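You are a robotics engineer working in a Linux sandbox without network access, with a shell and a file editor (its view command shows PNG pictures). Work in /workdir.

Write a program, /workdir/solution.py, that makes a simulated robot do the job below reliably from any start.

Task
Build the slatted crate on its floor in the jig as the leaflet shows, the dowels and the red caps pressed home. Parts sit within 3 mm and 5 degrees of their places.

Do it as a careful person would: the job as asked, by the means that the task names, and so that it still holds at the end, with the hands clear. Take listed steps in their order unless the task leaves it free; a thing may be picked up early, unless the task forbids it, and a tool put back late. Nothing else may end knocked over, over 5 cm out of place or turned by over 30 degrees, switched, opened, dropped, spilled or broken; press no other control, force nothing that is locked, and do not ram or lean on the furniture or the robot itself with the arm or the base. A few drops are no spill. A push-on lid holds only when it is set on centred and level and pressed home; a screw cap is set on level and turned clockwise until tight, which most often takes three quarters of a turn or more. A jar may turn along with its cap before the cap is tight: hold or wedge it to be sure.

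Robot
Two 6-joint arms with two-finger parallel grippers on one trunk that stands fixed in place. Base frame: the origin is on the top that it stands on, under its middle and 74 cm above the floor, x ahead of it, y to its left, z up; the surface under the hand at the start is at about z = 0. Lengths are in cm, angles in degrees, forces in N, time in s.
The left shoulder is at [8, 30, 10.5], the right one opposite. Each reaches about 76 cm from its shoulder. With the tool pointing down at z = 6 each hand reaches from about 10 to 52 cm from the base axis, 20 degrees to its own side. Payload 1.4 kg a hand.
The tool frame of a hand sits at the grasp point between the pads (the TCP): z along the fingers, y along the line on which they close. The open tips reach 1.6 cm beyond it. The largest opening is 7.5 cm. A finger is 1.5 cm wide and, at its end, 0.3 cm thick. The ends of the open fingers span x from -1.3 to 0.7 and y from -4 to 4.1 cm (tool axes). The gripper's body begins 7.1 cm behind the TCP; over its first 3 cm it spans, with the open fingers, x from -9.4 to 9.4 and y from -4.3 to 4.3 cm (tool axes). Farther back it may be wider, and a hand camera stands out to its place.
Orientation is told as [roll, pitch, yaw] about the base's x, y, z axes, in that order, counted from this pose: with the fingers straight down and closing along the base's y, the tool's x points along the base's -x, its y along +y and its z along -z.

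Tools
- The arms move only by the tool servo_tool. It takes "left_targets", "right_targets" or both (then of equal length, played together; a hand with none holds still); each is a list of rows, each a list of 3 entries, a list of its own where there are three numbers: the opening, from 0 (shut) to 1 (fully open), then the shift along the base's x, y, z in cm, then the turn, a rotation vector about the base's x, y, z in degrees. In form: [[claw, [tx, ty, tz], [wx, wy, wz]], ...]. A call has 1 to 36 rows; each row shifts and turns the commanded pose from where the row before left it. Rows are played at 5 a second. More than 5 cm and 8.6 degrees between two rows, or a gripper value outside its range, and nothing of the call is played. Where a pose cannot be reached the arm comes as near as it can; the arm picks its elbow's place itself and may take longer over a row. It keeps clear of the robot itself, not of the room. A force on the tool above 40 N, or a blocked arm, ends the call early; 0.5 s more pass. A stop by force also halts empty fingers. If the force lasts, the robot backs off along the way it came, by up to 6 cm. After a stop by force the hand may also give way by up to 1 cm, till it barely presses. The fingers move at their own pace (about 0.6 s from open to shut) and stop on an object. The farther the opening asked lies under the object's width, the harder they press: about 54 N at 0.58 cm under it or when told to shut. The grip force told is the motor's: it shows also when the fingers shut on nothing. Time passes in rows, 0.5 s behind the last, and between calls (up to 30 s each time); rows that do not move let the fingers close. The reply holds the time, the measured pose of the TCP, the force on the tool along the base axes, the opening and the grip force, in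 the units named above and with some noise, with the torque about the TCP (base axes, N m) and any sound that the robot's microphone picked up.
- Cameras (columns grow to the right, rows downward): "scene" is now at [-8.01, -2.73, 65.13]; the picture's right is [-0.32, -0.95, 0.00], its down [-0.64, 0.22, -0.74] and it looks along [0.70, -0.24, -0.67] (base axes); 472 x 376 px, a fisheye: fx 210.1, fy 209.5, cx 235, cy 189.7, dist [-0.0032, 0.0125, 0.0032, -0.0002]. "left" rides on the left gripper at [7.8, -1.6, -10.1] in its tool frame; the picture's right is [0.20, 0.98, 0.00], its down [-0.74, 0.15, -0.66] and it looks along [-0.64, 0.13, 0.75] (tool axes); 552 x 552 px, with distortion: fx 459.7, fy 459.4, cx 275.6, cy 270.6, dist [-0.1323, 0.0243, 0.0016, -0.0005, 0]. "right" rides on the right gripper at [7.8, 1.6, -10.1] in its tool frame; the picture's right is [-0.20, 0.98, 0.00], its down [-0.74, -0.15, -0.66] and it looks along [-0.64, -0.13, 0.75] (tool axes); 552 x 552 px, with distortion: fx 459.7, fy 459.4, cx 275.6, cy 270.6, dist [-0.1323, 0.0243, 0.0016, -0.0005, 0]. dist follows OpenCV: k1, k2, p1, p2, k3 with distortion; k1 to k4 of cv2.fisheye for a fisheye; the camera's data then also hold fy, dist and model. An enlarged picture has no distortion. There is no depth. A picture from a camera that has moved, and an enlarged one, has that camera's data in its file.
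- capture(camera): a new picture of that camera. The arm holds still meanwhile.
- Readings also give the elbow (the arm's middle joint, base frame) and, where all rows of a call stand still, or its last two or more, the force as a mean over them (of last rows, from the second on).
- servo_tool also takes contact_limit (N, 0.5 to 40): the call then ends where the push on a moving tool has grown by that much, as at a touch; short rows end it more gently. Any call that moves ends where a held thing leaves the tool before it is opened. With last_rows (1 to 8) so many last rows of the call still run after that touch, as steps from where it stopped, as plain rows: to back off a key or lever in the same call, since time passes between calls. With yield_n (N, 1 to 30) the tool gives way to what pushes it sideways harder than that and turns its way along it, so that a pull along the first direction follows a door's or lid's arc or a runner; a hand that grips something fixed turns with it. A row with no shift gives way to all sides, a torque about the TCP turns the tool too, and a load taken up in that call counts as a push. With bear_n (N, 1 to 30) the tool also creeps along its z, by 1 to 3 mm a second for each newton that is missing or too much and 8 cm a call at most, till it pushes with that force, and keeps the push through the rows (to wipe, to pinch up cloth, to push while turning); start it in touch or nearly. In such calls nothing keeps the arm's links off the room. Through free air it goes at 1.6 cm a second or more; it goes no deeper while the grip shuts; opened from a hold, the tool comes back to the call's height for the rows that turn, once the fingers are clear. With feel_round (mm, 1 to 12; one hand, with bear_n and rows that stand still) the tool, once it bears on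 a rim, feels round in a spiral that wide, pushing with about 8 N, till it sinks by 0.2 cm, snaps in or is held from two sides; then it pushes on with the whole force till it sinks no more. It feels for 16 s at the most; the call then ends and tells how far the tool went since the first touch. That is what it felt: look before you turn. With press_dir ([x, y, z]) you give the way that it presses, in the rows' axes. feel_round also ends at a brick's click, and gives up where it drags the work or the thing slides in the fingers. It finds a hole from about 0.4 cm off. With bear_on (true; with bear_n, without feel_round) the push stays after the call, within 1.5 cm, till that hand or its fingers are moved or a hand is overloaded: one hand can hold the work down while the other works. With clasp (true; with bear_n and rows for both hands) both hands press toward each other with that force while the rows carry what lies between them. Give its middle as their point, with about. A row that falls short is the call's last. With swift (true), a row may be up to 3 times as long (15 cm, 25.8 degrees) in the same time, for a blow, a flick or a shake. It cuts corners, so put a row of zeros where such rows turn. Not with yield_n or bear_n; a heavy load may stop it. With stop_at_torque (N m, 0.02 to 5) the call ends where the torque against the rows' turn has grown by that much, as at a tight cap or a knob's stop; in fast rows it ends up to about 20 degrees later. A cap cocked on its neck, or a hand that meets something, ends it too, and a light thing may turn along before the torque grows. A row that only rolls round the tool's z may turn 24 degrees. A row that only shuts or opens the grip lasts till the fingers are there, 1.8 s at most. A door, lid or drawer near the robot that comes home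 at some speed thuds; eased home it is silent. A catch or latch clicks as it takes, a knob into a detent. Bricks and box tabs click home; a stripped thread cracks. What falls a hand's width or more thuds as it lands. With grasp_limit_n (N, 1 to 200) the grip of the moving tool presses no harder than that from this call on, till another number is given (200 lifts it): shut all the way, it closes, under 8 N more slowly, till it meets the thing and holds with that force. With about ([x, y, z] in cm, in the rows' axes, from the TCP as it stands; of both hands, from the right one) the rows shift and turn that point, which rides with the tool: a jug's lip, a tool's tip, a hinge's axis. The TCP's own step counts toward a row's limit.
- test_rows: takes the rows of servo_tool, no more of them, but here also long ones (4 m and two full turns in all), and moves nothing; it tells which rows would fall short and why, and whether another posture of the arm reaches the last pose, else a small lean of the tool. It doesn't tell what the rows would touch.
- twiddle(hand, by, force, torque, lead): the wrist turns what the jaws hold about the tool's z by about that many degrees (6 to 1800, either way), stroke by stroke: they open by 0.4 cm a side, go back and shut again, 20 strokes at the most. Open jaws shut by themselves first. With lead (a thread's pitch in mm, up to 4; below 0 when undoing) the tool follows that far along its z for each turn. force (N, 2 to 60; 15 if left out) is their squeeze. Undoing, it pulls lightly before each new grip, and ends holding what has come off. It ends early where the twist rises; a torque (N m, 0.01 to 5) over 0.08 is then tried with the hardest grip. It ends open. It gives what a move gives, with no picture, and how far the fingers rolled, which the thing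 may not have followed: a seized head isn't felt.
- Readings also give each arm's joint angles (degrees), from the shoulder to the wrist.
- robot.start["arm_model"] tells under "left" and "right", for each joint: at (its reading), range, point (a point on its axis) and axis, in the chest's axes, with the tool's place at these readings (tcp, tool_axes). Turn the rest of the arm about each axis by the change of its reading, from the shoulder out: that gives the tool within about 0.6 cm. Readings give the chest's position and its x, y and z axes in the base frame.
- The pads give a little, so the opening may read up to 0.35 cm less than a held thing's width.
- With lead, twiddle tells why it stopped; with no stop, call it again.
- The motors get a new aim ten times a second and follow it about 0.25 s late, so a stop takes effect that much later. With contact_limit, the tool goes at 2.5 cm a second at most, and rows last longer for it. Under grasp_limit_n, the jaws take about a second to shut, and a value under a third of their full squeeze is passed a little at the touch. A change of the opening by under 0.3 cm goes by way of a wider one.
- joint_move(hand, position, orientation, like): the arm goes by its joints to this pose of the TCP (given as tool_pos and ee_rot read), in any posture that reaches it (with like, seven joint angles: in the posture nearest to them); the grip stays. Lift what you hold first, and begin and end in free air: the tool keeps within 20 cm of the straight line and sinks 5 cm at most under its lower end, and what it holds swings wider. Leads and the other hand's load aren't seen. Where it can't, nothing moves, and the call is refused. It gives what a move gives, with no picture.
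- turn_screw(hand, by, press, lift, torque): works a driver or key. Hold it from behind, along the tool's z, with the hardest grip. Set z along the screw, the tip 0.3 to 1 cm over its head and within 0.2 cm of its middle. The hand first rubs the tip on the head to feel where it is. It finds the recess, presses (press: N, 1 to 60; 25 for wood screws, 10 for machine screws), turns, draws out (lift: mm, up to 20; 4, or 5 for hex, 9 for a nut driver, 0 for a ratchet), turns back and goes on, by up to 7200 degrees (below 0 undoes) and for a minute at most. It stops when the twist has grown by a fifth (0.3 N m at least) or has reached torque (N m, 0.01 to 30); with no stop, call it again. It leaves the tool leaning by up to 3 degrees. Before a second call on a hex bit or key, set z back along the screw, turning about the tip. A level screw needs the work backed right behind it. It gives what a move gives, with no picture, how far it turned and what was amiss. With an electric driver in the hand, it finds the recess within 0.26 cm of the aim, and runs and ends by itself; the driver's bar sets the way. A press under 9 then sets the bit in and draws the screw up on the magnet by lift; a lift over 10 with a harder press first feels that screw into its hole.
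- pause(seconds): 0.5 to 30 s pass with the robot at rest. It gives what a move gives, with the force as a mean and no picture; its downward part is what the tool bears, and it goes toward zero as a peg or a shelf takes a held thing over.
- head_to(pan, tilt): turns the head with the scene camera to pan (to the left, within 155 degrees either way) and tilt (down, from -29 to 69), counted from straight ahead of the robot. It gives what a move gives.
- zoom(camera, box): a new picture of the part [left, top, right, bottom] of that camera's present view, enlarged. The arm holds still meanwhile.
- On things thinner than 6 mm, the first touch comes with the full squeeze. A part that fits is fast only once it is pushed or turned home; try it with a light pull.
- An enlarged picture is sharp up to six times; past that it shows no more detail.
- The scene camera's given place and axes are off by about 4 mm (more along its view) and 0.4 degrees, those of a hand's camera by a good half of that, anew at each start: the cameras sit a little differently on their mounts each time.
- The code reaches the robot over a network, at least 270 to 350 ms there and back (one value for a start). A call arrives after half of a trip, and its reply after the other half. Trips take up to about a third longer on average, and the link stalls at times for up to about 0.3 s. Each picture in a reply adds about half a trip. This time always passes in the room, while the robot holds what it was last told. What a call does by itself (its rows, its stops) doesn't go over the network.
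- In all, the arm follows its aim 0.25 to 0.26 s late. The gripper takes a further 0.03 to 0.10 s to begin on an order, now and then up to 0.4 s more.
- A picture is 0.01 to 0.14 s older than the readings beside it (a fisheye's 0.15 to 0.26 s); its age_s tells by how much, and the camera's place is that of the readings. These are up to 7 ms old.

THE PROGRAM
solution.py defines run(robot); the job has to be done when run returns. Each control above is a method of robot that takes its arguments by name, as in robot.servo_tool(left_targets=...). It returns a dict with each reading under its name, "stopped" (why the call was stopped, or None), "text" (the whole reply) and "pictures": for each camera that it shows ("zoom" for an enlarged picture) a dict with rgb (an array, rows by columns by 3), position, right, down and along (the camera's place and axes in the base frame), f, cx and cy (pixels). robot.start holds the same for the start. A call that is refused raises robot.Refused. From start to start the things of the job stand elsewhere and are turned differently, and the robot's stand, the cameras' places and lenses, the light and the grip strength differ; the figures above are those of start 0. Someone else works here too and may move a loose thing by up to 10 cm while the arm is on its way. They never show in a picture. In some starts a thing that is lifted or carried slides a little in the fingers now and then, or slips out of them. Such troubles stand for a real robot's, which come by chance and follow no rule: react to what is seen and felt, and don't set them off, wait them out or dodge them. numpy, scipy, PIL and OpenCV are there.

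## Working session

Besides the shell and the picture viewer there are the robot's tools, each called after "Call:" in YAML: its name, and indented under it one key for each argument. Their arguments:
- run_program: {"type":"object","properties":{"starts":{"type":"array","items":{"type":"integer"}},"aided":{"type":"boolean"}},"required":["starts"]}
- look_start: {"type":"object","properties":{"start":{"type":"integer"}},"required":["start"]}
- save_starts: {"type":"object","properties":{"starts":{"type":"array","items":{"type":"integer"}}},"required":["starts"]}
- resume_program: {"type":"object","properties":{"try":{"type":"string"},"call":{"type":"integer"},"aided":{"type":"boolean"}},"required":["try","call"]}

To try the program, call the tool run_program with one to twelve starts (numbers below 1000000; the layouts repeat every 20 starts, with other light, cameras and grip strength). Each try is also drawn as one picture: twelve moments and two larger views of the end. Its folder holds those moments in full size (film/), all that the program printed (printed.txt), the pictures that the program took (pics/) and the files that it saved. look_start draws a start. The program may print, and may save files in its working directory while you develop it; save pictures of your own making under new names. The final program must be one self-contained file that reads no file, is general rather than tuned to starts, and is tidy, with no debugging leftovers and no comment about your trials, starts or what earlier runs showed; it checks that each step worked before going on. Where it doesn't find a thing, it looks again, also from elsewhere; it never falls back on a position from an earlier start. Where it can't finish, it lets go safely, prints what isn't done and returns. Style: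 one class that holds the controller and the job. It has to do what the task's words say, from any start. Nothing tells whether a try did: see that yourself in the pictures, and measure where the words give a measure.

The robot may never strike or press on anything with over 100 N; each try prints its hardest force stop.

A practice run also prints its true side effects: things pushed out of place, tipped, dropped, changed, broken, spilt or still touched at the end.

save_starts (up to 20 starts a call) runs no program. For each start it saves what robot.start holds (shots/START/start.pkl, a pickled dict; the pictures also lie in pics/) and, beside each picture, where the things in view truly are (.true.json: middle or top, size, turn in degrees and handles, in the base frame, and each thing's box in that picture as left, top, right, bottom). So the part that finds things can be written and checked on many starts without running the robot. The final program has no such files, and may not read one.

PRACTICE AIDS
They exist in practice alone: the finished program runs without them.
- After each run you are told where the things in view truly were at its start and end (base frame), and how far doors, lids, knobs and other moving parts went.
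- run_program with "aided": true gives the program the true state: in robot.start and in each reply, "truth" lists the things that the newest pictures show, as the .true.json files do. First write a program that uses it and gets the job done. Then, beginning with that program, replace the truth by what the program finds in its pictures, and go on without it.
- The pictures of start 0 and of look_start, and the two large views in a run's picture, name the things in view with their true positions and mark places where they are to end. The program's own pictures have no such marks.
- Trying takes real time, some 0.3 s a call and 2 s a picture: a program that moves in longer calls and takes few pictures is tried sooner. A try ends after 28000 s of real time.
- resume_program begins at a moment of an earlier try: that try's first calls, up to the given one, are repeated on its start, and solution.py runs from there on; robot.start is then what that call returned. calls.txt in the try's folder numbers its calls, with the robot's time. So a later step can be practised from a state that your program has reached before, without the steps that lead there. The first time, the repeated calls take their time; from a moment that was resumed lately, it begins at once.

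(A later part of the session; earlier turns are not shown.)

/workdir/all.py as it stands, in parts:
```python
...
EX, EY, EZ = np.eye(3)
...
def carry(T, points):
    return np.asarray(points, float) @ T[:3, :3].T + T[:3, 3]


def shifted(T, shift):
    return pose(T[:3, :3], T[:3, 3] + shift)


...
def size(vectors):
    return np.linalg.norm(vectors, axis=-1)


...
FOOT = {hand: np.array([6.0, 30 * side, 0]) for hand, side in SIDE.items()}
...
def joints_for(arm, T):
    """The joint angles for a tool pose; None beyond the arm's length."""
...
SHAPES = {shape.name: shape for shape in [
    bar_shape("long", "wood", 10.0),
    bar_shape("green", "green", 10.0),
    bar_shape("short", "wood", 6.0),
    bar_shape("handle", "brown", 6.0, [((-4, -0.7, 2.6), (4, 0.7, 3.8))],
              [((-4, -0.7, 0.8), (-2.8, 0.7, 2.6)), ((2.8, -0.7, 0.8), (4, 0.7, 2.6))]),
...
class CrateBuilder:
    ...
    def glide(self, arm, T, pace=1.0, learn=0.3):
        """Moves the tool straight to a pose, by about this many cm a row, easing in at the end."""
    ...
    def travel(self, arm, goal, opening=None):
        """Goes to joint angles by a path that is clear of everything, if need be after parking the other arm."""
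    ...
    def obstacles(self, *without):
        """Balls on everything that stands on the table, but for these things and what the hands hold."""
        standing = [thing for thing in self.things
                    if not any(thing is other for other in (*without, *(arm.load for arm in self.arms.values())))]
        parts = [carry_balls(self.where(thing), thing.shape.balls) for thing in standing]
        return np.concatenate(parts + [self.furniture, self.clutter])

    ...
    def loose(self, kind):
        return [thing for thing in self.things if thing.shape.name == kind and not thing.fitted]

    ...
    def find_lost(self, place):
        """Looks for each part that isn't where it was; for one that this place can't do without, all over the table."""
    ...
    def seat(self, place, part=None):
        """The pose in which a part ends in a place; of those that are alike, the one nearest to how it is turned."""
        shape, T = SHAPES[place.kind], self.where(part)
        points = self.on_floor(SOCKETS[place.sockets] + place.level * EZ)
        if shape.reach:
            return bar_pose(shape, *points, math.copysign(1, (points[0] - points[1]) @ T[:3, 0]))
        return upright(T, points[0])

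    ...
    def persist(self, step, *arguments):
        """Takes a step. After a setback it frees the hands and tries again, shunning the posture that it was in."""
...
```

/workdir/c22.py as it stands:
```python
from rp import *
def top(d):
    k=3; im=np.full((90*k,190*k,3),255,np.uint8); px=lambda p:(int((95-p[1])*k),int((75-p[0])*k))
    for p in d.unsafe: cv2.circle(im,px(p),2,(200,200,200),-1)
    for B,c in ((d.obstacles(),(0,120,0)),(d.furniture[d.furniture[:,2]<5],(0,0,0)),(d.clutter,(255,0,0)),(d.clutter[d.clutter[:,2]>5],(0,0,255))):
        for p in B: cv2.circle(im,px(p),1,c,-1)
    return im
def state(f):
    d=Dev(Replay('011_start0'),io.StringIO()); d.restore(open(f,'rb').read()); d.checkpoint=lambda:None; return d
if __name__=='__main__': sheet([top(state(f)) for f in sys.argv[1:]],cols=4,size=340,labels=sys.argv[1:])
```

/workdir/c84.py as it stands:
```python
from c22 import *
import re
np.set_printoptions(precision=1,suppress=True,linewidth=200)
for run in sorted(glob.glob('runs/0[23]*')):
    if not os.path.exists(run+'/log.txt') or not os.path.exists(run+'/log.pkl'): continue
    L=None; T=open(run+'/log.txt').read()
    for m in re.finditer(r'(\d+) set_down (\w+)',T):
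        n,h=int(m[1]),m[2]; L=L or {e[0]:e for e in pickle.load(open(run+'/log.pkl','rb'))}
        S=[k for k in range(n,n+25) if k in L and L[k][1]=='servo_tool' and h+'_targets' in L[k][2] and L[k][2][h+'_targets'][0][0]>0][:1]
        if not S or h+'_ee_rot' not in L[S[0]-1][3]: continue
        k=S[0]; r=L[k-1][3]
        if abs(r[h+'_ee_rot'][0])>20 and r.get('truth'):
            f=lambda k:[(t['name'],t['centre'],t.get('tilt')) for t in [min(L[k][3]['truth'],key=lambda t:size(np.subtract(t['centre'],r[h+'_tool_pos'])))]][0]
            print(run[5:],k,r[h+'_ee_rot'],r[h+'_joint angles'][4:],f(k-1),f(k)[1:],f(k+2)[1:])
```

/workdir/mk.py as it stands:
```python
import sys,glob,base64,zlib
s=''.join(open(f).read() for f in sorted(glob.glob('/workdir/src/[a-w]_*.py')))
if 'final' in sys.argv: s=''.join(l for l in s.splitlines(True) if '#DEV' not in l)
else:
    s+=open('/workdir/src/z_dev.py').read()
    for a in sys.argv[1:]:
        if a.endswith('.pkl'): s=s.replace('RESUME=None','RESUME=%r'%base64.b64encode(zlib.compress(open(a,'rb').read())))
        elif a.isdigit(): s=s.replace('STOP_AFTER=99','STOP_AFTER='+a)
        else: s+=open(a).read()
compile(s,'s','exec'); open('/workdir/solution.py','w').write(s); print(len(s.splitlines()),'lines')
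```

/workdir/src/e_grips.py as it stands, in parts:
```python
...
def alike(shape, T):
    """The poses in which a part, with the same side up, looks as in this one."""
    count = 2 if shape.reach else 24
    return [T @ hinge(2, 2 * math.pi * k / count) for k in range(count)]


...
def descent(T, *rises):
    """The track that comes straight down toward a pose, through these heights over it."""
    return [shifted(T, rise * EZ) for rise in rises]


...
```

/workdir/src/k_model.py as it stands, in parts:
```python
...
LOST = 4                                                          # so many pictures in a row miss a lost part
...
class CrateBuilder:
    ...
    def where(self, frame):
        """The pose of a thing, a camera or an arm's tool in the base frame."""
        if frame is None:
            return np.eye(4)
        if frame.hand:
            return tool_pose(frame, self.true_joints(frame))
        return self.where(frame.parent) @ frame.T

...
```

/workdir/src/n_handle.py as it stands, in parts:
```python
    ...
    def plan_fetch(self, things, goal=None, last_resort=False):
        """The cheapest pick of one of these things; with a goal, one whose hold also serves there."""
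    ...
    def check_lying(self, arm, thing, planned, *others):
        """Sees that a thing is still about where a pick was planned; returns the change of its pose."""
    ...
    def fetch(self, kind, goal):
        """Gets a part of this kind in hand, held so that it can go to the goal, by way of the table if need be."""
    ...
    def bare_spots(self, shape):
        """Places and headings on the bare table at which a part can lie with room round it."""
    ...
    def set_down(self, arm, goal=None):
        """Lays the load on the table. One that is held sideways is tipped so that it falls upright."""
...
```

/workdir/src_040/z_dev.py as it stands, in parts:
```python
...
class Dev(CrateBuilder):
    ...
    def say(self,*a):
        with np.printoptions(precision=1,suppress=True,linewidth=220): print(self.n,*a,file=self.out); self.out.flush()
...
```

Call:
run_program:
  starts: [1105,1110,1102,1108,1113,1117]
  aided: true

```text
start 1105: the program ran to its end; ended at 2068 s after 3096 calls; force stops 0; side effects: cr slat5b on the floor; picture: runs/041_start1105/film.png
truly, at the start (base frame, cm): long drilled slat middle [14.9, 6.2, 0.8], turned -84.0 degrees; long drilled slat middle [38.2, 15.6, 0.8], turned 91.0 degrees; short drilled slat middle [9.6, -43.8, 0.8], turned -27.0 degrees; short drilled slat middle [29.5, -45.1, 0.8], turned 72.0 degrees; green slat middle [27.1, 12.3, 0.8], turned -87.0 degrees; green slat middle [43.9, 11.0, 0.8], turned -94.0 degrees; short drilled slat middle [3.9, -56.0, 0.8], turned -155.0 degrees; short drilled slat middle [37.0, -46.3, 0.8], turned -86.0 degrees; long drilled slat middle [48.8, 1.5, 0.8], turned -90.0 degrees; long drilled slat middle [32.6, 9.7, 0.8], turned -90.0 degrees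; crate handle middle [15.3, -23.5, 2.3], turned -102.0 degrees; crate handle middle [51.8, -43.8, 2.3], turned 27.0 degrees; corner dowel middle [23.8, -61.0, 6.8], turned -90.0 degrees; corner dowel middle [28.8, -61.0, 6.8], turned -90.0 degrees; corner dowel middle [33.8, -61.0, 6.8], turned -90.0 degrees; corner dowel middle [38.8, -61.0, 6.8], turned -90.0 degrees
truly, at the end (base frame, cm): long drilled slat middle [14.9, 6.2, 0.8], turned -84.0 degrees; short drilled slat middle [9.6, -43.8, 0.8], turned -27.0 degrees; short drilled slat middle [29.5, -45.1, 0.8], turned 72.0 degrees; green slat middle [43.9, 11.0, 0.8], turned -94.0 degrees; short drilled slat middle [3.9, -56.0, 0.8], turned -155.0 degrees; short drilled slat middle [55.4, -53.4, 0.8], turned 88.0 degrees; long drilled slat middle [48.8, 1.5, 0.8], turned -90.0 degrees; crate handle middle [-39.3, -115.2, -71.7], turned -150.0 degrees; corner dowel middle [23.8, -61.0, 6.8], turned -90.0 degrees; corner dowel middle [28.8, -61.0, 6.8], turned -90.0 degrees; corner dowel middle [33.8, -61.0, 6.8], turned -90.0 degrees; corner dowel middle [38.7, -61.3, 6.8], turned -79.0 degrees; dowel cap middle [20.7, -9.2, 1.1], turned 132.0 degrees; crate floor middle [35.3, -20.0, 1.7], turned -90.0 degrees; long rim middle [34.8, -71.5, 1.5], turned 0.0 degrees; long rim middle [34.8, -76.7, 1.5], turned 0.0 degrees
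FAIL KeyboardInterrupt() calls 3096 pics 296 real 2168 cpu 259 left 20

start 1110: the program ran to its end; ended at 501 s after 229 calls; force stops 0; side effects: none; picture: runs/041_start1110/film.png
truly, at the start (base frame, cm): long drilled slat middle [22.3, 10.0, 0.8], turned -90.0 degrees; long drilled slat middle [13.3, -5.2, 0.8], turned 92.0 degrees; short drilled slat middle [27.7, -46.2, 0.8], turned -60.0 degrees; short drilled slat middle [56.9, -62.7, 0.8], turned 168.0 degrees; green slat middle [28.1, 8.8, 0.8], turned -85.0 degrees; green slat middle [44.5, 10.1, 0.8], turned -96.0 degrees; short drilled slat middle [12.9, -46.3, 0.8], turned -119.0 degrees; short drilled slat middle [37.1, -45.7, 0.8], turned -89.0 degrees; long drilled slat middle [49.8, 10.0, 0.8], turned -90.0 degrees; long drilled slat middle [37.5, 13.6, 0.8], turned -98.0 degrees; crate handle middle [57.3, -31.6, 2.3], turned -131.0 degrees; crate handle middle [54.4, -50.5, 2.3], turned -23.0 degrees; corner dowel middle [23.8, -61.0, 6.8], turned -90.0 degrees; corner dowel middle [33.8, -61.0, 6.8], turned -90.0 degrees; corner dowel middle [38.8, -61.0, 6.8], turned -90.0 degrees; dowel cap middle [20.8, -12.9, 1.1], turned -84.0 degrees
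truly, at the end (base frame, cm): long drilled slat middle [22.3, 10.0, 0.8], turned -90.0 degrees; long drilled slat middle [13.3, -5.2, 0.8], turned 92.0 degrees; short drilled slat middle [54.9, -42.0, 0.8], turned -90.0 degrees; short drilled slat middle [56.9, -62.7, 0.8], turned 168.0 degrees; green slat middle [28.1, 8.8, 0.8], turned -85.0 degrees; green slat middle [44.5, 10.1, 0.8], turned -96.0 degrees; short drilled slat middle [9.0, -65.9, 0.8], turned -90.0 degrees; short drilled slat middle [37.1, -45.7, 0.8], turned -89.0 degrees; long drilled slat middle [49.8, 10.0, 0.8], turned -90.0 degrees; long drilled slat middle [37.5, 13.6, 0.8], turned -98.0 degrees; crate handle middle [15.0, -62.8, 2.3], turned 90.0 degrees; crate handle middle [39.2, 35.8, 2.3], turned -2.0 degrees; corner dowel middle [28.8, -61.0, 6.8], turned -90.0 degrees; corner dowel middle [33.8, -61.0, 6.8], turned -90.0 degrees; corner dowel middle [38.8, -61.0, 6.8], turned -90.0 degrees; dowel cap middle [54.6, -19.8, 1.1], turned -68.0 degrees
FAIL KeyboardInterrupt() calls 229 pics 87 real 425 cpu 22 left 20

start 1102: the program ran to its end; ended at 500 s after 229 calls; force stops 0; side effects: none; picture: runs/041_start1102/film.png
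truly, at the start (base frame, cm): long drilled slat middle [10.3, -2.5, 0.8], turned 98.0 degrees; long drilled slat middle [39.3, 11.9, 0.8], turned -85.0 degrees; short drilled slat middle [16.0, -33.5, 0.8], turned -96.0 degrees; short drilled slat middle [33.8, -46.9, 0.8], turned -89.0 degrees; green slat middle [17.1, -1.0, 0.8], turned -92.0 degrees; green slat middle [44.6, 11.2, 0.8], turned -90.0 degrees; short drilled slat middle [19.6, -48.7, 0.8], turned 8.0 degrees; long drilled slat middle [49.4, 8.5, 0.8], turned -91.0 degrees; long drilled slat middle [29.8, 12.9, 0.8], turned -67.0 degrees; crate handle middle [60.0, -29.2, 2.3], turned 100.0 degrees; crate handle middle [55.2, -53.2, 2.3], turned -40.0 degrees; corner dowel middle [23.8, -61.0, 6.8], turned -90.0 degrees; corner dowel middle [28.8, -61.0, 6.8], turned -90.0 degrees; corner dowel middle [33.8, -61.0, 6.8], turned -90.0 degrees; dowel cap middle [21.6, -33.3, 1.1], turned 47.0 degrees; dowel cap middle [22.6, -54.7, 1.1], turned -106.0 degrees
truly, at the end (base frame, cm): long drilled slat middle [10.3, -2.5, 0.8], turned 98.0 degrees; long drilled slat middle [39.3, 11.9, 0.8], turned -85.0 degrees; short drilled slat middle [16.0, -33.5, 0.8], turned -96.0 degrees; short drilled slat middle [14.9, -62.8, 0.8], turned -90.0 degrees; green slat middle [17.1, -1.0, 0.8], turned -92.0 degrees; green slat middle [44.6, 11.2, 0.8], turned -90.0 degrees; short drilled slat middle [19.6, -48.7, 0.8], turned 8.0 degrees; short drilled slat middle [55.4, -64.7, 0.8], turned -171.0 degrees; long drilled slat middle [49.4, 8.5, 0.8], turned -91.0 degrees; long drilled slat middle [29.8, 12.9, 0.8], turned -67.0 degrees; crate handle middle [60.0, -29.2, 2.3], turned 100.0 degrees; crate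 handle middle [42.2, 29.9, 2.3], turned -1.0 degrees; corner dowel middle [23.8, -61.0, 6.8], turned -90.0 degrees; corner dowel middle [28.8, -61.0, 6.8], turned -90.0 degrees; corner dowel middle [33.8, -61.0, 6.8], turned -90.0 degrees; corner dowel middle [38.8, -61.0, 6.8], turned -90.0 degrees
FAIL KeyboardInterrupt() calls 229 pics 89 real 421 cpu 23 left 20

start 1108: the program ran to its end; ended at 569 s after 248 calls; force stops 0; side effects: none; picture: runs/041_start1108/film.png
truly, at the start (base frame, cm): long drilled slat middle [15.1, 60.6, 0.8], turned 45.0 degrees; long drilled slat middle [39.2, 61.6, 0.8], turned -91.0 degrees; short drilled slat middle [27.3, 4.7, 0.8], turned 105.0 degrees; short drilled slat middle [56.5, -11.9, 0.8], turned 117.0 degrees; green slat middle [27.4, 62.3, 0.8], turned -89.0 degrees; green slat middle [44.4, 60.8, 0.8], turned -91.0 degrees; short drilled slat middle [15.4, -6.8, 0.8], turned 81.0 degrees; short drilled slat middle [41.1, 5.1, 0.8], turned 66.0 degrees; long drilled slat middle [49.5, 60.2, 0.8], turned -91.0 degrees; long drilled slat middle [33.5, 63.6, 0.8], turned -85.0 degrees; crate handle middle [33.3, 3.0, 2.3], turned -90.0 degrees; crate handle middle [56.0, 12.1, 2.3], turned -100.0 degrees; corner dowel middle [23.8, -11.0, 6.8], turned -90.0 degrees; corner dowel middle [28.8, -11.0, 6.8], turned -90.0 degrees; corner dowel middle [33.8, -11.0, 6.8], turned -90.0 degrees; corner dowel middle [38.8, -11.0, 6.8], turned -90.0 degrees
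truly, at the end (base frame, cm): long drilled slat middle [15.1, 60.6, 0.8], turned 45.0 degrees; long drilled slat middle [39.2, 61.6, 0.8], turned -91.0 degrees; short drilled slat middle [14.9, -2.9, 0.8], turned 90.0 degrees; short drilled slat middle [56.5, -11.9, 0.8], turned 117.0 degrees; green slat middle [27.4, 62.3, 0.8], turned -89.0 degrees; green slat middle [44.4, 60.8, 0.8], turned -91.0 degrees; short drilled slat middle [55.7, 15.6, 0.8], turned 91.0 degrees; short drilled slat middle [41.1, 5.1, 0.8], turned 66.0 degrees; long drilled slat middle [49.5, 60.2, 0.8], turned -91.0 degrees; long drilled slat middle [33.5, 63.6, 0.8], turned -85.0 degrees; crate handle middle [48.6, -41.3, 1.1], turned -106.0 degrees; crate handle middle [8.8, 66.0, 2.3], turned 45.0 degrees; corner dowel middle [23.8, -11.0, 6.8], turned -90.0 degrees; corner dowel middle [28.8, -11.0, 6.8], turned -90.0 degrees; corner dowel middle [33.8, -11.0, 6.8], turned -90.0 degrees; dowel cap middle [10.7, 19.0, 1.1], turned -50.0 degrees
FAIL KeyboardInterrupt() calls 248 pics 94 real 496 cpu 23 left 20

start 1113: the program ran to its end; ended at 757 s after 525 calls; force stops 0; side effects: none; picture: runs/041_start1113/film.png
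truly, at the start (base frame, cm): long drilled slat middle [10.1, 54.6, 0.8], turned -100.0 degrees; long drilled slat middle [38.5, 58.6, 0.8], turned -89.0 degrees; short drilled slat middle [35.0, 5.3, 0.8], turned 102.0 degrees; short drilled slat middle [46.3, 7.0, 0.8], turned 90.0 degrees; green slat middle [27.7, 61.1, 0.8], turned -92.0 degrees; green slat middle [45.0, 58.1, 0.8], turned -93.0 degrees; short drilled slat middle [19.2, 9.6, 0.8], turned 117.0 degrees; short drilled slat middle [58.5, 15.0, 0.8], turned 144.0 degrees; long drilled slat middle [50.5, 60.4, 0.8], turned -90.0 degrees; long drilled slat middle [33.1, 64.2, 0.8], turned -89.0 degrees; crate handle middle [37.4, -14.9, 2.3], turned 5.0 degrees; crate handle middle [51.9, -5.9, 2.3], turned 167.0 degrees; corner dowel middle [23.8, -11.0, 6.8], turned -90.0 degrees; corner dowel middle [28.8, -11.0, 6.8], turned -90.0 degrees; corner dowel middle [33.8, -11.0, 6.8], turned -90.0 degrees; corner dowel middle [38.8, -11.0, 6.8], turned -90.0 degrees
truly, at the end (base frame, cm): long drilled slat middle [10.1, 54.6, 0.8], turned -100.0 degrees; long drilled slat middle [38.5, 58.6, 0.8], turned -89.0 degrees; short drilled slat middle [35.0, 5.3, 0.8], turned 102.0 degrees; short drilled slat middle [46.3, 7.0, 0.8], turned 90.0 degrees; green slat middle [27.7, 61.1, 0.8], turned -92.0 degrees; green slat middle [45.0, 58.1, 0.8], turned -93.0 degrees; short drilled slat middle [27.0, 3.0, 0.8], turned 113.0 degrees; short drilled slat middle [58.5, 15.0, 0.8], turned 144.0 degrees; long drilled slat middle [50.5, 60.4, 0.8], turned -90.0 degrees; long drilled slat middle [33.1, 64.2, 0.8], turned -89.0 degrees; crate handle middle [37.4, -14.9, 2.3], turned 5.0 degrees; crate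 handle middle [8.9, -6.1, 2.3], turned -113.0 degrees; corner dowel middle [23.8, -11.0, 6.8], turned -90.0 degrees; corner dowel middle [28.8, -11.0, 6.8], turned -90.0 degrees; corner dowel middle [33.8, -11.0, 6.8], turned -90.0 degrees; corner dowel middle [38.8, -11.0, 6.8], turned -90.0 degrees
FAIL KeyboardInterrupt() calls 525 pics 104 real 671 cpu 31 left 20

start 1117: the program ran to its end; ended at 678 s after 304 calls; force stops 0; side effects: none; picture: runs/041_start1117/film.png
truly, at the start (base frame, cm): long drilled slat middle [11.5, 58.0, 0.8], turned 17.0 degrees; long drilled slat middle [39.2, 60.0, 0.8], turned -95.0 degrees; short drilled slat middle [35.3, 0.9, 0.8], turned -72.0 degrees; short drilled slat middle [44.7, 3.3, 0.8], turned 86.0 degrees; green slat middle [28.1, 63.3, 0.8], turned -87.0 degrees; green slat middle [44.3, 60.0, 0.8], turned -90.0 degrees; short drilled slat middle [18.4, 7.0, 0.8], turned -66.0 degrees; short drilled slat middle [57.9, 0.5, 0.8], turned 116.0 degrees; long drilled slat middle [48.7, 68.3, 0.8], turned -89.0 degrees; long drilled slat middle [33.1, 59.7, 0.8], turned -91.0 degrees; crate handle middle [4.7, 13.6, 2.3], turned 122.0 degrees; crate handle middle [57.5, 21.1, 2.3], turned -141.0 degrees; corner dowel middle [23.8, -11.0, 6.8], turned -90.0 degrees; corner dowel middle [28.8, -11.0, 6.8], turned -90.0 degrees; corner dowel middle [33.8, -11.0, 6.8], turned -90.0 degrees; corner dowel middle [38.8, -11.0, 6.8], turned -90.0 degrees
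truly, at the end (base frame, cm): long drilled slat middle [11.5, 58.0, 0.8], turned 17.0 degrees; long drilled slat middle [39.2, 60.0, 0.8], turned -95.0 degrees; short drilled slat middle [35.3, 0.9, 0.8], turned -72.0 degrees; short drilled slat middle [44.7, 3.3, 0.8], turned 86.0 degrees; green slat middle [28.1, 63.3, 0.8], turned -87.0 degrees; short drilled slat middle [18.4, 7.0, 0.8], turned -66.0 degrees; short drilled slat middle [57.9, 0.5, 0.8], turned 116.0 degrees; long drilled slat middle [33.1, 59.7, 0.8], turned -91.0 degrees; crate handle middle [4.4, 14.9, 2.3], turned 126.0 degrees; corner dowel middle [23.8, -11.0, 6.8], turned -90.0 degrees; corner dowel middle [28.8, -11.0, 6.8], turned -90.0 degrees; corner dowel middle [33.8, -11.0, 6.8], turned -90.0 degrees; corner dowel middle [38.8, -11.0, 6.8], turned -90.0 degrees; dowel cap middle [14.0, 21.3, 1.1], turned -60.0 degrees; dowel cap middle [19.0, 36.2, 1.1], turned 128.0 degrees; dowel cap middle [20.9, 28.6, 1.1], turned 129.0 degrees
Stopped because 'NoneType' object has no attribute 'arm'. Not done: dowel, dowel, dowel, dowel, long slat, long slat, short slat, short slat, green slat, green slat, short slat, short slat, long slat, long slat, handle, handle, cap, cap, cap, cap.
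Not done: taking the hands clear, because the handle lies askew in the fingers.
done calls 304 pics 137 real 596 cpu 88 left 20
```

```bash
cd /workdir && cp final_040.py solution.py; sed -i "s#runs/0\[23\]\*#runs/04[1-9]*#" c84.py; python c84.py | cut -c1-210; for s in 1105 1108 1113 1117; do echo == $s; grep -E " X |SETBACK|pick |locate |drag" runs/041_start$s/log.txt | cut -c1-150 | head -26; done
```

```text
041_start1117 220 [168.1, -74.7, -57.0] [42.1, 96.9, -5.1] ('long drilled slat', [11.5, 58.0, 0.8], 0) ([11.5, 58.0, 0.8], 0) ([11.5, 58.0, 0.8], 0)
== 1105
80 X tip handle
80 pick right handle [ 51.9 -43.7   0.8] cost 0.3 gap 4.4 at [-0.2  0.   1.2] pitch/roll [10. -0.] q [-16.  47.  63.  64.  83. -42.]
95 X tipped handle
95 locate handle [ 55.1 -62.5   3.8]
111 pick left handle [ 15.3 -23.5   0.8] cost 4.0 gap 4.4 at [-2.6  0.   1.2] pitch/roll [40. -0.] q [ 75.  36.  88.  20.  72. -21.]
124 X got handle
131 X tip handle
131 pick left handle [42.  33.   0.8] cost 0.0 gap 4.4 at [-0.2 -0.   1.2] pitch/roll [ 9.9 -0. ] q [-4. 24. 99. 47. 89. -4.]
139 SETBACK 'NoneType' object is not subscriptable @ tip
140 pick left handle [41.9 33.   7.2] cost 0.0 gap 4.4 at [-0.2  0.   1.2] pitch/roll [ 9.7 -0.3] q [-4. 22. 89. 61. 90. -4.]
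145 SETBACK the handle isn't where it was @ tip pick check_lying
146 pick left handle [42.1 33.  13.8] cost 0.0 gap 4.4 at [-0.2 -0.   1.2] pitch/roll [ 9.9 -0.6] q [-4. 22. 72. 76. 90. -4.]
149 SETBACK the handle isn't where it was @ tip pick check_lying
150 pick left handle [40.7 32.8 19.3] cost 0.5 gap 4.4 at [-0.3  0.   1.3] pitch/roll [25.7 -1.4] q [-4.  5. 83. 67. 90. -4.]
153 SETBACK the handle isn't where it was @ tip pick check_lying
154 pick left handle [40.8 32.8 24.4] cost 0.1 gap 4.4 at [-0.2  0.   1.2] pitch/roll [26.1 -1.7] q [-3. 10. 65. 80. 90. -4.]
157 SETBACK the handle isn't where it was @ tip pick check_lying
158 pick left handle [39.  32.8 29.6] cost 0.4 gap 4.4 at [-2.2  0.   1.2] pitch/roll [38. -3.] q [-3. -6. 75. 73. 91. -4.]
161 SETBACK the handle isn't where it was @ tip pick check_lying
162 pick left handle [35.9 32.6 34.2] cost 0.2 gap 4.4 at [-0.2  0.   1.2] pitch/roll [44.1 -3.6] q [-3. -6. 63. 80. 92. -4.]
165 SETBACK the handle isn't where it was @ tip pick check_lying
166 pick left handle [34.  32.5 39.3] cost 0.3 gap 4.4 at [-0.3  0.   1.3] pitch/roll [60.4 -4.7] q [ -2. -18.  70.  68.  93.  -4.]
169 SETBACK the handle isn't where it was @ tip pick check_lying
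170 pick left handle [32.5 32.5 44.8] cost 0.5 gap 4.4 at [-0.3  0.   1.3] pitch/roll [75.5 -5.4] q [ -2. -27.  75.  57.  92.  -5.]
173 SETBACK the handle isn't where it was @ tip pick check_lying
174 pick left handle [32.5 32.4 51. ] cost 0.6 gap 4.4 at [-0.3  0.   1.3] pitch/roll [79.6 -5.5] q [ -2. -17.  52.  65.  91.  -5.]
== 1108
82 X tip handle
82 pick right handle [33.3  2.8  0.8] cost 0.3 gap 4.4 at [-0.2  0.   1.2] pitch/roll [10.   0.1] q [ 51.  39.  76.  58.  83. -39.]
96 X tipped handle
96 locate handle [ 52.1 -42.4   3.5]
100 pick left handle [56.  11.9  0.8] cost 3.2 gap 3.6 at [0.3 0.1 1.4] pitch/roll [14.9 -6. ] q [ 20.  62.  35.  76.  76. -80.]
114 X got handle
122 X tip handle
122 pick left handle [ 9.  65.9  0.8] cost 0.2 gap 4.4 at [0.2 0.  1.2] pitch/roll [10. -0.] q [-84.  22. 101.  49.  85. -39.]
137 X tipped handle
137 locate handle [52.   8.6  3.5]
144 pick left handle [52.9  8.1  0.8] cost 2.7 gap 3.6 at [0.2 0.1 1.4] pitch/roll [ 9.9 -6. ] q [ 27.  57.  44.  73.  80. -86.]
152 X got handle
160 X tip handle
160 pick left handle [ 9.1 65.9  0.8] cost 0.2 gap 4.4 at [ 0.2 -0.   1.2] pitch/roll [10. -0.] q [-84.  22. 101.  49.  85. -37.]
174 X tipped handle
174 locate handle [55.1 11.6  3.5]
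179 pick left handle [56.5 11.3  0.8] cost 3.9 gap 3.6 at [-0.2  0.2  1.6] pitch/roll [ 9.9 11.9] q [19. 55. 49. 65. 99. 88.]
195 pick left handle [ 9.  65.9  0.8] cost 0.4 gap 4.4 at [-0.2  0.   1.2] pitch/roll [ 9.9 -0. ] q [-84.  22. 101.  49.  85. -39.]
203 X got handle
210 X tip short
211 pick right short [15.5 -6.9  0.8] cost 0.1 gap 4.4 at [-0.2  0.   1.2] pitch/roll [10.  0.] q [ 67.   1. 128.  42.  87. -13.]
226 X tipped short
226 locate short [53.9 15.1  3.9]
233 pick left short [27.4  4.6  0.8] cost 0.4 gap 4.4 at [-0.2  0.   1.2] pitch/roll [10. -0.] q [ 51.  18. 108.  46.  85. -23.]
241 X got short
== 1113
80 X tip handle
80 pick right handle [51.9 -6.1  0.8] cost 1.2 gap 4.4 at [-0.4 -0.   1.3] pitch/roll [25.  0.] q [ 30.  51.  56.  54. 107.  40.]
94 X tipped handle
94 locate handle [ 19.2 -59.9   3.5]
102 pick right handle [ 20.6 -60.    0.7] cost 0.2 gap 3.5999999999999996 at [ 0.2 -0.   1.2] pitch/roll [10.2 -0.3] q [-64.  18. 108.  46.  95.  29.]
120 pick left handle [12.  -3.2  0.8] cost 0.4 gap 4.4 at [-0.2  0.   1.2] pitch/roll [10. -0.] q [ 82.  18. 107.  47.  84. -31.]
132 X got handle
139 X tip handle
145 pick right handle [ 8.9 -6.   0.8] cost 0.1 gap 4.4 at [0.2 0.  1.2] pitch/roll [10. -0.] q [ 80.  -1. 130.  42.  92.  13.]
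166 X tipped handle
166 locate handle [ 19.2 -57.1   3.6]
170 pick right handle [ 21.1 -57.4   0.8] cost 1.2 gap 3.5999999999999996 at [2.1 0.  1.2] pitch/roll [-5.1 -0.1] q [-66.  30.  92.  63.  88.  27.]
188 pick left handle [12.  -3.1  0.8] cost 0.4 gap 4.4 at [0.2 0.  1.2] pitch/roll [10.  0.] q [ 82.  17. 108.  46.  84. -30.]
197 SETBACK the handle isn't where it was @ get fetch pick check_lying
197 locate handle [12.  -3.1  0.8]
421 pick left handle [ 7.6 -7.5  0.8] cost 5.4 gap 4.4 at [-6.6  0.   1.2] pitch/roll [40.  -0.2] q [ 74.  -3. 138.  14.  63. -36.]
434 X got handle
441 X tip handle
446 pick left handle [ 8.9 -6.   0.8] cost 0.2 gap 4.4 at [-0.2 -0.   1.2] pitch/roll [ 9.9 -0. ] q [ 87.  23. 100.  48.  85. -25.]
464 X tipped handle
464 locate handle [55.2 -2.9  3.6]
470 pick left handle [57.2 -3.   0.8] cost 5.1 gap 3.6 at [2.6 0.1 1.3] pitch/roll [39.8 -6.3] q [ 25.  64.  36.  56.  56. -60.]
480 X got handle
488 X tip short
489 pick left short [19.2  9.5  0.8] cost 0.0 gap 4.4 at [-0.2  0.   1.2] pitch/roll [10. -0.] q [ 59.  -2. 130.  42.  88.  -4.]
504 X tipped short
== 1117
80 X tip handle
87 pick left handle [ 4.7 13.5  0.8] cost 0.4 gap 4.4 at [-0.3 -0.   1.3] pitch/roll [15. -0.] q [ 92. -25. 147.  46.  97.  33.]
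100 SETBACK 'NoneType' object is not subscriptable @ tip
104 pick left handle [ 3.9 14.7  7.6] cost 0.2 gap 4.4 at [-0.2  0.   1.2] pitch/roll [15.5  3.7] q [ 91. -33. 136.  63.  94.  33.]
112 SETBACK the handle isn't where it was @ tip pick check_lying
114 pick left handle [ 3.9 14.6 14. ] cost 0.2 gap 4.4 at [-0.2  0.   1.2] pitch/roll [11.1  3.5] q [ 88. -27. 118.  78.  91.  30.]
118 SETBACK the handle isn't where it was @ tip pick check_lying
119 pick left handle [ 4.2 16.2 19.4] cost 0.9 gap 4.4 at [1.7 0.  1.3] pitch/roll [26.2 11. ] q [ 82. -39. 112.  78.  89.  25.]
122 SETBACK the handle isn't where it was @ tip pick check_lying
123 pick left handle [ 5.5 16.2 24.9] cost 0.9 gap 4.4 at [-0.4  0.   1.3] pitch/roll [45.3 17. ] q [ 89. -55. 110.  75.  99.  31.]
126 SETBACK the handle isn't where it was @ tip pick check_lying
127 pick left handle [ 5.9 16.1 30.2] cost 1.0 gap 4.4 at [1.7 0.  1.3] pitch/roll [51.  16.9] q [ 84. -47.  96.  76.  98.  27.]
130 SETBACK the handle isn't where it was @ tip pick check_lying
131 pick left handle [ 7.1 14.7 34.9] cost 1.4 gap 4.4 at [1.6 0.  1.3] pitch/roll [60.  16.6] q [ 95. -45.  89.  73. 113.  31.]
134 SETBACK the handle isn't where it was @ tip pick check_lying
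135 pick left handle [ 8.  13.2 41.7] cost 1.1 gap 4.4 at [1.7 0.  1.3] pitch/roll [64.9 16.8] q [ 91. -35.  71.  75. 112.  27.]
140 SETBACK the handle isn't where it was @ tip pick check_lying
141 pick left handle [ 9.2 12.3 46.5] cost 1.5 gap 4.4 at [1.6 0.  1.3] pitch/roll [71.1 16.8] q [101. -33.  65.  69. 126.  25.]
144 SETBACK the handle isn't where it was @ tip pick check_lying
145 pick left handle [10.  11.6 51.8] cost 1.4 gap 4.4 at [-0.4  0.   1.3] pitch/roll [73.7 16.2] q [131. -36.  71.  52. 160.  15.]
148 SETBACK the handle isn't where it was @ tip pick check_lying
149 pick left handle [57.5 20.9  0.8] cost 1.5 gap 4.4 at [-0.4  0.   1.3] pitch/roll [25.  0.] q [ 13.  56.  48.  61. 109.  49.]
160 SETBACK 'NoneType' object is not subscriptable @ tip
161 pick left handle [54.3 21.7  2.1] cost 1.5 gap 4.4 at [-0.5  0.   1.3] pitch/roll [33.3 -9. ] q [ 18.  48.  62.  57. 122.  49.]
164 SETBACK the handle isn't where it was @ tip pick check_lying
165 pick left handle [54.3 21.8 12.6] cost 1.5 gap 4.4 at [-0.4 -0.   1.3] pitch/roll [43.8 -8.9] q [ 21.  40.  55.  65. 130.  47.]
```

```bash
cd /workdir && cat > e14.py <<'E'
TRIES=4
TIME_CAP=1000
def exp(self):
    place=next(p for p in self.todo if p.kind=='handle')
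    shape, depth = SHAPES['handle'], place.mouth - place.level
    goal=[(0,descent(T, depth + 1.2, max(depth - 2, 0.15))) for T in alike(shape, self.seat(place))]
    first=self.plan_fetch(self.loose('handle')).thing
    for h in self.loose('handle'): h.fitted=h is not first
    def tip():
        thing=self.loose('handle')[0]; plan=self.plan_fetch([thing]); arm=plan.arm; T=self.where(thing)
        self.travel(arm,joints_for(arm,plan.above),3.6); change=self.check_lying(arm,thing,T); G=shifted(change@plan.grasp,3.3*EZ)
        B=self.obstacles(thing); K=KDTree(B[B[:,2]<8,:2])
        side=max((1,-1),key=lambda s:min(K.query(carry(T,[(x,4*s,0) for x in (-6,0,6)])[:,:2])[0].min(),4)+self.chance.uniform(0,.1))
        self.glide(arm,G); self.glide(arm,shifted(G,5.0*side*T[:3,1]),0.6,learn=0); self.glide(arm,shifted(G,5.0*side*T[:3,1]+3.5*EZ)); thing.missed=LOST
    def get():
        self.find_lost(place); arm=self.fetch('handle',goal); self.say('X got')
        S=[s for s in self.bare_spots(shape) if s[0]==0 and 24<size(s[1][:3,3]-FOOT[arm.hand])<42 and s[1][0,3]>14]
        S=[S[k] for k in self.chance.permutation(len(S))[:4]]
        if S: self.bare_spots=lambda shape:S
        try: self.set_down(arm)
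        finally: self.__dict__.pop('bare_spots',None)
    self.persist(get)
    for k in range(3):
        self.say('X tip'); tip(); self.say('X tipped'); self.persist(get)
    raise KeyboardInterrupt
Dev.assemble=exp
E
python mk.py e14.py
```

```text
2942 lines
```

Call:
run_program:
  starts: [1105,1110,1108,1113]
  aided: true

```text
start 1105: the program ran to its end; ended at 481 s after 181 calls; force stops 0; side effects: cr slat5b on the floor; picture: runs/042_start1105/film.png
truly, at the start (base frame, cm): long drilled slat middle [14.9, 6.2, 0.8], turned -84.0 degrees; long drilled slat middle [38.2, 15.6, 0.8], turned 91.0 degrees; short drilled slat middle [9.6, -43.8, 0.8], turned -27.0 degrees; short drilled slat middle [29.5, -45.1, 0.8], turned 72.0 degrees; green slat middle [27.1, 12.3, 0.8], turned -87.0 degrees; green slat middle [43.9, 11.0, 0.8], turned -94.0 degrees; short drilled slat middle [3.9, -56.0, 0.8], turned -155.0 degrees; short drilled slat middle [37.0, -46.3, 0.8], turned -86.0 degrees; long drilled slat middle [48.8, 1.5, 0.8], turned -90.0 degrees; long drilled slat middle [32.6, 9.7, 0.8], turned -90.0 degrees; crate handle middle [15.3, -23.5, 2.3], turned -102.0 degrees; crate handle middle [51.8, -43.8, 2.3], turned 27.0 degrees; corner dowel middle [23.8, -61.0, 6.8], turned -90.0 degrees; corner dowel middle [28.8, -61.0, 6.8], turned -90.0 degrees; corner dowel middle [33.8, -61.0, 6.8], turned -90.0 degrees; corner dowel middle [38.8, -61.0, 6.8], turned -90.0 degrees
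truly, at the end (base frame, cm): long drilled slat middle [14.9, 6.2, 0.8], turned -84.0 degrees; long drilled slat middle [38.2, 15.6, 0.8], turned 91.0 degrees; short drilled slat middle [9.6, -43.8, 0.8], turned -27.0 degrees; short drilled slat middle [29.5, -45.1, 0.8], turned 72.0 degrees; green slat middle [27.1, 12.3, 0.8], turned -87.0 degrees; green slat middle [43.9, 11.0, 0.8], turned -94.0 degrees; short drilled slat middle [3.9, -56.0, 0.8], turned -155.0 degrees; short drilled slat middle [37.0, -46.3, 0.8], turned -86.0 degrees; long drilled slat middle [48.8, 1.5, 0.8], turned -90.0 degrees; long drilled slat middle [32.6, 9.7, 0.8], turned -90.0 degrees; crate handle middle [15.3, -23.5, 2.3], turned -102.0 degrees; crate handle middle [-7.6, -71.9, -72.9], turned 20.0 degrees; corner dowel middle [23.8, -61.0, 6.8], turned -90.0 degrees; corner dowel middle [33.8, -61.0, 6.8], turned -90.0 degrees; corner dowel middle [38.8, -61.0, 6.8], turned -90.0 degrees; dowel cap middle [51.0, -19.9, 1.1], turned 166.0 degrees
Stopped because no handle was within reach. Not done: dowel, dowel, dowel, dowel, long slat, long slat, short slat, short slat, green slat, green slat, short slat, short slat, long slat, long slat, handle, handle, cap, cap, cap, cap.
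done calls 181 pics 87 real 375 cpu 65 left 20

start 1110: the program ran to its end; ended at 415 s after 155 calls; force stops 0; side effects: cr slat5b on the floor; picture: runs/042_start1110/film.png
truly, at the start (base frame, cm): long drilled slat middle [22.3, 10.0, 0.8], turned -90.0 degrees; long drilled slat middle [13.3, -5.2, 0.8], turned 92.0 degrees; short drilled slat middle [27.7, -46.2, 0.8], turned -60.0 degrees; short drilled slat middle [56.9, -62.7, 0.8], turned 168.0 degrees; green slat middle [28.1, 8.8, 0.8], turned -85.0 degrees; green slat middle [44.5, 10.1, 0.8], turned -96.0 degrees; short drilled slat middle [12.9, -46.3, 0.8], turned -119.0 degrees; short drilled slat middle [37.1, -45.7, 0.8], turned -89.0 degrees; long drilled slat middle [49.8, 10.0, 0.8], turned -90.0 degrees; long drilled slat middle [37.5, 13.6, 0.8], turned -98.0 degrees; crate handle middle [57.3, -31.6, 2.3], turned -131.0 degrees; crate handle middle [54.4, -50.5, 2.3], turned -23.0 degrees; corner dowel middle [23.8, -61.0, 6.8], turned -90.0 degrees; corner dowel middle [33.8, -61.0, 6.8], turned -90.0 degrees; corner dowel middle [38.8, -61.0, 6.8], turned -90.0 degrees; dowel cap middle [20.8, -12.9, 1.1], turned -84.0 degrees
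truly, at the end (base frame, cm): long drilled slat middle [22.3, 10.0, 0.8], turned -90.0 degrees; long drilled slat middle [13.3, -5.2, 0.8], turned 92.0 degrees; short drilled slat middle [27.7, -46.2, 0.8], turned -60.0 degrees; short drilled slat middle [56.9, -62.7, 0.8], turned 168.0 degrees; green slat middle [28.1, 8.8, 0.8], turned -85.0 degrees; green slat middle [44.5, 10.1, 0.8], turned -96.0 degrees; short drilled slat middle [12.9, -46.3, 0.8], turned -119.0 degrees; short drilled slat middle [37.1, -45.7, 0.8], turned -89.0 degrees; long drilled slat middle [49.8, 10.0, 0.8], turned -90.0 degrees; long drilled slat middle [37.5, 13.6, 0.8], turned -98.0 degrees; crate handle middle [57.3, -31.1, 2.3], turned -134.0 degrees; corner dowel middle [23.8, -61.0, 6.8], turned -90.0 degrees; corner dowel middle [28.8, -61.0, 6.8], turned -90.0 degrees; corner dowel middle [33.7, -61.0, 6.8], turned -79.0 degrees; corner dowel middle [39.1, -60.8, 6.8], turned -84.0 degrees; dowel cap middle [54.6, -19.8, 1.1], turned -68.0 degrees
Stopped because no handle was within reach. Not done: dowel, dowel, dowel, dowel, long slat, long slat, short slat, short slat, green slat, green slat, short slat, short slat, long slat, long slat, handle, handle, cap, cap, cap, cap.
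done calls 155 pics 75 real 328 cpu 53 left 20

start 1108: the program ran to its end; ended at 266 s after 128 calls; force stops 0; side effects: cr slat5a is still touched; picture: runs/042_start1108/film.png
truly, at the start (base frame, cm): long drilled slat middle [15.1, 60.6, 0.8], turned 45.0 degrees; long drilled slat middle [39.2, 61.6, 0.8], turned -91.0 degrees; short drilled slat middle [27.3, 4.7, 0.8], turned 105.0 degrees; short drilled slat middle [56.5, -11.9, 0.8], turned 117.0 degrees; green slat middle [27.4, 62.3, 0.8], turned -89.0 degrees; green slat middle [44.4, 60.8, 0.8], turned -91.0 degrees; short drilled slat middle [15.4, -6.8, 0.8], turned 81.0 degrees; short drilled slat middle [41.1, 5.1, 0.8], turned 66.0 degrees; long drilled slat middle [49.5, 60.2, 0.8], turned -91.0 degrees; long drilled slat middle [33.5, 63.6, 0.8], turned -85.0 degrees; crate handle middle [33.3, 3.0, 2.3], turned -90.0 degrees; crate handle middle [56.0, 12.1, 2.3], turned -100.0 degrees; corner dowel middle [23.8, -11.0, 6.8], turned -90.0 degrees; corner dowel middle [28.8, -11.0, 6.8], turned -90.0 degrees; corner dowel middle [33.8, -11.0, 6.8], turned -90.0 degrees; corner dowel middle [38.8, -11.0, 6.8], turned -90.0 degrees
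truly, at the end (base frame, cm): long drilled slat middle [15.1, 60.6, 0.8], turned 45.0 degrees; long drilled slat middle [39.2, 61.6, 0.8], turned -91.0 degrees; short drilled slat middle [27.3, 4.7, 0.8], turned 105.0 degrees; short drilled slat middle [56.5, -11.9, 0.8], turned 117.0 degrees; green slat middle [27.4, 62.3, 0.8], turned -89.0 degrees; green slat middle [44.4, 60.8, 0.8], turned -91.0 degrees; short drilled slat middle [15.4, -6.8, 0.8], turned 81.0 degrees; short drilled slat middle [41.1, 5.1, 0.8], turned 66.0 degrees; long drilled slat middle [49.5, 60.2, 0.8], turned -91.0 degrees; long drilled slat middle [33.5, 63.6, 0.8], turned -85.0 degrees; crate handle middle [5.9, 69.3, 7.3], turned 45.0 degrees; crate handle middle [56.0, 12.1, 2.3], turned -100.0 degrees; corner dowel middle [23.8, -11.0, 6.8], turned -90.0 degrees; corner dowel middle [28.8, -11.0, 6.8], turned -90.0 degrees; corner dowel middle [33.8, -11.0, 6.8], turned -90.0 degrees; corner dowel middle [38.8, -11.0, 6.8], turned -90.0 degrees
Stopped because there is no room to put the handle down. Not done: dowel, dowel, dowel, dowel, long slat, long slat, short slat, short slat, green slat, green slat, short slat, short slat, long slat, long slat, handle, handle, cap, cap, cap, cap.
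Not done: taking the hands clear, because there is no room to put the handle down.
done calls 128 pics 61 real 200 cpu 17 left 20

start 1113: the program ran to its end; ended at 486 s after 187 calls; force stops 1, the hardest at 40 N; side effects: none; picture: runs/042_start1113/film.png
truly, at the start (base frame, cm): long drilled slat middle [10.1, 54.6, 0.8], turned -100.0 degrees; long drilled slat middle [38.5, 58.6, 0.8], turned -89.0 degrees; short drilled slat middle [35.0, 5.3, 0.8], turned 102.0 degrees; short drilled slat middle [46.3, 7.0, 0.8], turned 90.0 degrees; green slat middle [27.7, 61.1, 0.8], turned -92.0 degrees; green slat middle [45.0, 58.1, 0.8], turned -93.0 degrees; short drilled slat middle [19.2, 9.6, 0.8], turned 117.0 degrees; short drilled slat middle [58.5, 15.0, 0.8], turned 144.0 degrees; long drilled slat middle [50.5, 60.4, 0.8], turned -90.0 degrees; long drilled slat middle [33.1, 64.2, 0.8], turned -89.0 degrees; crate handle middle [37.4, -14.9, 2.3], turned 5.0 degrees; crate handle middle [51.9, -5.9, 2.3], turned 167.0 degrees; corner dowel middle [23.8, -11.0, 6.8], turned -90.0 degrees; corner dowel middle [28.8, -11.0, 6.8], turned -90.0 degrees; corner dowel middle [33.8, -11.0, 6.8], turned -90.0 degrees; corner dowel middle [38.8, -11.0, 6.8], turned -90.0 degrees
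truly, at the end (base frame, cm): long drilled slat middle [38.5, 58.6, 0.8], turned -89.0 degrees; short drilled slat middle [35.0, 5.3, 0.8], turned 102.0 degrees; short drilled slat middle [46.3, 7.0, 0.8], turned 90.0 degrees; green slat middle [27.7, 61.1, 0.8], turned -92.0 degrees; green slat middle [45.0, 58.1, 0.8], turned -93.0 degrees; short drilled slat middle [19.2, 9.6, 0.8], turned 117.0 degrees; short drilled slat middle [58.5, 15.0, 0.8], turned 144.0 degrees; long drilled slat middle [50.5, 60.4, 0.8], turned -90.0 degrees; long drilled slat middle [33.1, 64.2, 0.8], turned -89.0 degrees; crate handle middle [37.4, -15.0, 2.3], turned 5.0 degrees; crate handle middle [69.9, -41.4, 1.3], turned -77.0 degrees; corner dowel middle [23.8, -11.0, 6.8], turned -90.0 degrees; corner dowel middle [28.8, -11.0, 6.8], turned -90.0 degrees; corner dowel middle [33.8, -11.0, 6.8], turned -90.0 degrees; corner dowel middle [38.5, -11.3, 6.8], turned -101.0 degrees; dowel cap middle [22.4, 46.6, 1.1], turned -140.0 degrees
Stopped because no handle was within reach. Not done: dowel, dowel, dowel, dowel, long slat, long slat, short slat, short slat, green slat, green slat, short slat, short slat, long slat, long slat, handle, handle, cap, cap, cap, cap.
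done calls 187 pics 76 real 368 cpu 60 left 20
```

```bash
cd /workdir && cp final_040.py solution.py; sed -i "s#runs/04\[1-9\]\*#runs/04[2-9]*#" c84.py; python c84.py | cut -c1-210; for s in 1105 1110 1108 1113; do echo == $s; grep -E " X |SETBACK|pick |locate |drag|set_down" runs/042_start$s/log.txt | cut -c1-125 | head -34; done
```

```text
042_start1105 140 [-74.7, -7.5, 30.3] [-23.9, 154.8, -47.0] ('crate handle', [50.9, -38.6, 3.1], 21) ([50.8, -38.5, 3.0], 16) ([49.3, -36.0, 10.0], 17)
042_start1110 118 [-74.4, -4.4, 10.0] [-4.8, 158.3, -40.9] ('crate handle', [51.1, -50.6, 3.0], 24) ([51.0, -50.4, 3.1], 15) ([50.8, -47.0, 6.5], 17)
042_start1113 143 [-70.1, -4.8, 120.4] [-53.2, 80.4, -88.4] ('crate handle', [53.5, -12.1, 4.0], 24) ([53.5, -12.1, 4.2], 17) ([52.8, -13.0, 9.1], 11)
== 1105
80 pick right handle [ 51.9 -43.7   0.8] cost 0.7 gap 4.4 at [-0.2  0.   1.2] pitch/roll [10. -0.] q [-16.  47.  63.  64.  83
84 SETBACK the handle isn't where it was @ get fetch pick check_lying
84 locate handle [ 51.9 -43.7   0.8]
88 pick right handle [ 48.  -50.6   0.8] cost 0.7 gap 4.4 at [-0.2  0.   1.2] pitch/roll [10.1 -0.2] q [-26.  44.  67.  64.  
96 X got
96 set_down right
104 X tip
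109 X tipped
109 locate handle [ 15.  -66.    0.8]
118 SETBACK no handle was within reach @ get fetch
118 locate handle [ 15.  -66.    0.8]
123 pick right handle [ 12.  -65.9   1.2] cost 4.4 gap 6.6 at [-0.2  0.9  1.3] pitch/roll [ 9.1 -1.3] q [-86.  24.  99.  48. 
133 set_down right
143 pick right handle [ 51.  -39.    0.8] cost 0.6 gap 4.4 at [-0.2  0.   1.2] pitch/roll [10. -0.] q [-11.  41.  72.  59.  8
146 SETBACK the handle isn't where it was @ get fetch pick check_lying
146 locate handle [ 51.  -39.    0.8]
160 SETBACK no handle was within reach @ get fetch
160 locate handle [ 51.  -39.    0.8]
173 locate cap [ 48.9 -27.1   0. ]
179 SETBACK no handle was within reach @ get fetch
== 1110
75 pick right handle [ 54.4 -50.5   0.8] cost 1.2 gap 4.4 at [-0.3  0.   1.3] pitch/roll [20.  0.] q [-23.  52.  55.  54.  90
83 X got
83 set_down right
90 X tip
95 X tipped
95 locate handle [ 15.1 -66.    0.8]
103 pick right handle [ 11.9 -66.    1.3] cost 4.4 gap 6.6 at [-0.2  0.8  1.4] pitch/roll [ 9.8 -1.9] q [-85.  23. 100.  47. 
112 set_down right
121 pick right handle [ 51.  -51.    0.8] cost 1.0 gap 4.4 at [-0.3  0.   1.3] pitch/roll [15. -0.] q [-25.  50.  57.  60.  8
124 SETBACK the handle isn't where it was @ get fetch pick check_lying
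124 locate handle [ 51.  -51.    0.8]
136 SETBACK no handle was within reach @ get fetch
136 locate handle [ 51.  -51.    0.8]
147 SETBACK no handle was within reach @ get fetch
147 locate handle [ 51.  -51.    0.8]
155 SETBACK no handle was within reach @ get fetch
== 1108
82 pick left handle [33.3  2.8  0.8] cost 0.5 gap 4.4 at [0.2 0.  1.2] pitch/roll [10.  -0.1] q [ 46.  29.  92.  52.  82. -43
90 X got
90 set_down left
97 X tip
102 X tipped
102 locate handle [ 9.  66.   0.8]
110 pick left handle [ 6.8 68.2  1.4] cost 4.6 gap 6.6 at [0.2 0.8 1.4] pitch/roll [10.5  1.8] q [-90.  30.  90.  55.  83. -4
118 set_down left
118 SETBACK there is no room to put the handle down @ get fetch set_down plan_set_down
119 set_down left
119 SETBACK there is no room to put the handle down @ get fetch set_down plan_set_down
120 set_down left
120 SETBACK there is no room to put the handle down @ get fetch set_down plan_set_down
121 set_down left
121 SETBACK there is no room to put the handle down @ get fetch set_down plan_set_down
122 set_down left
122 SETBACK there is no room to put the handle down @ stand_back set_down_loads set_down plan_set_down
124 set_down left
124 SETBACK there is no room to put the handle down @ stand_back set_down_loads set_down plan_set_down
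126 set_down left
126 SETBACK there is no room to put the handle down @ stand_back set_down_loads set_down plan_set_down
128 set_down left
128 SETBACK there is no room to put the handle down @ stand_back set_down_loads set_down plan_set_down
== 1113
80 pick left handle [51.9 -6.1  0.8] cost 2.1 gap 4.4 at [-0.6 -0.   1.2] pitch/roll [35.  0.] q [ 42.  53.  56.  40. 105.  2
94 X got
94 set_down left
102 X tip
115 X tipped
115 locate handle [ 8.9 -6.2  0.8]
123 pick right handle [11.8 -7.3  1.2] cost 4.4 gap 6.6 at [ 0.2 -0.9  1.3] pitch/roll [10.1 -1.2] q [ 69.  -3. 132.  41.  88
136 set_down right
144 SETBACK the right arm stopped (stopped in row 5 (right hand): the force on the tool passed its limit at 40 N (the reading
145 pick left handle [ 54.  -12.    0.8] cost 3.0 gap 4.4 at [-2.6  0.   1.2] pitch/roll [40.  0.] q [ 37.  60.  45.  39.  70
151 SETBACK the handle isn't where it was @ get fetch pick check_lying
151 locate handle [ 54.  -12.    0.8]
168 SETBACK no handle was within reach @ get fetch
168 locate handle [ 54.  -12.    0.8]
185 SETBACK no handle was within reach @ get fetch
```

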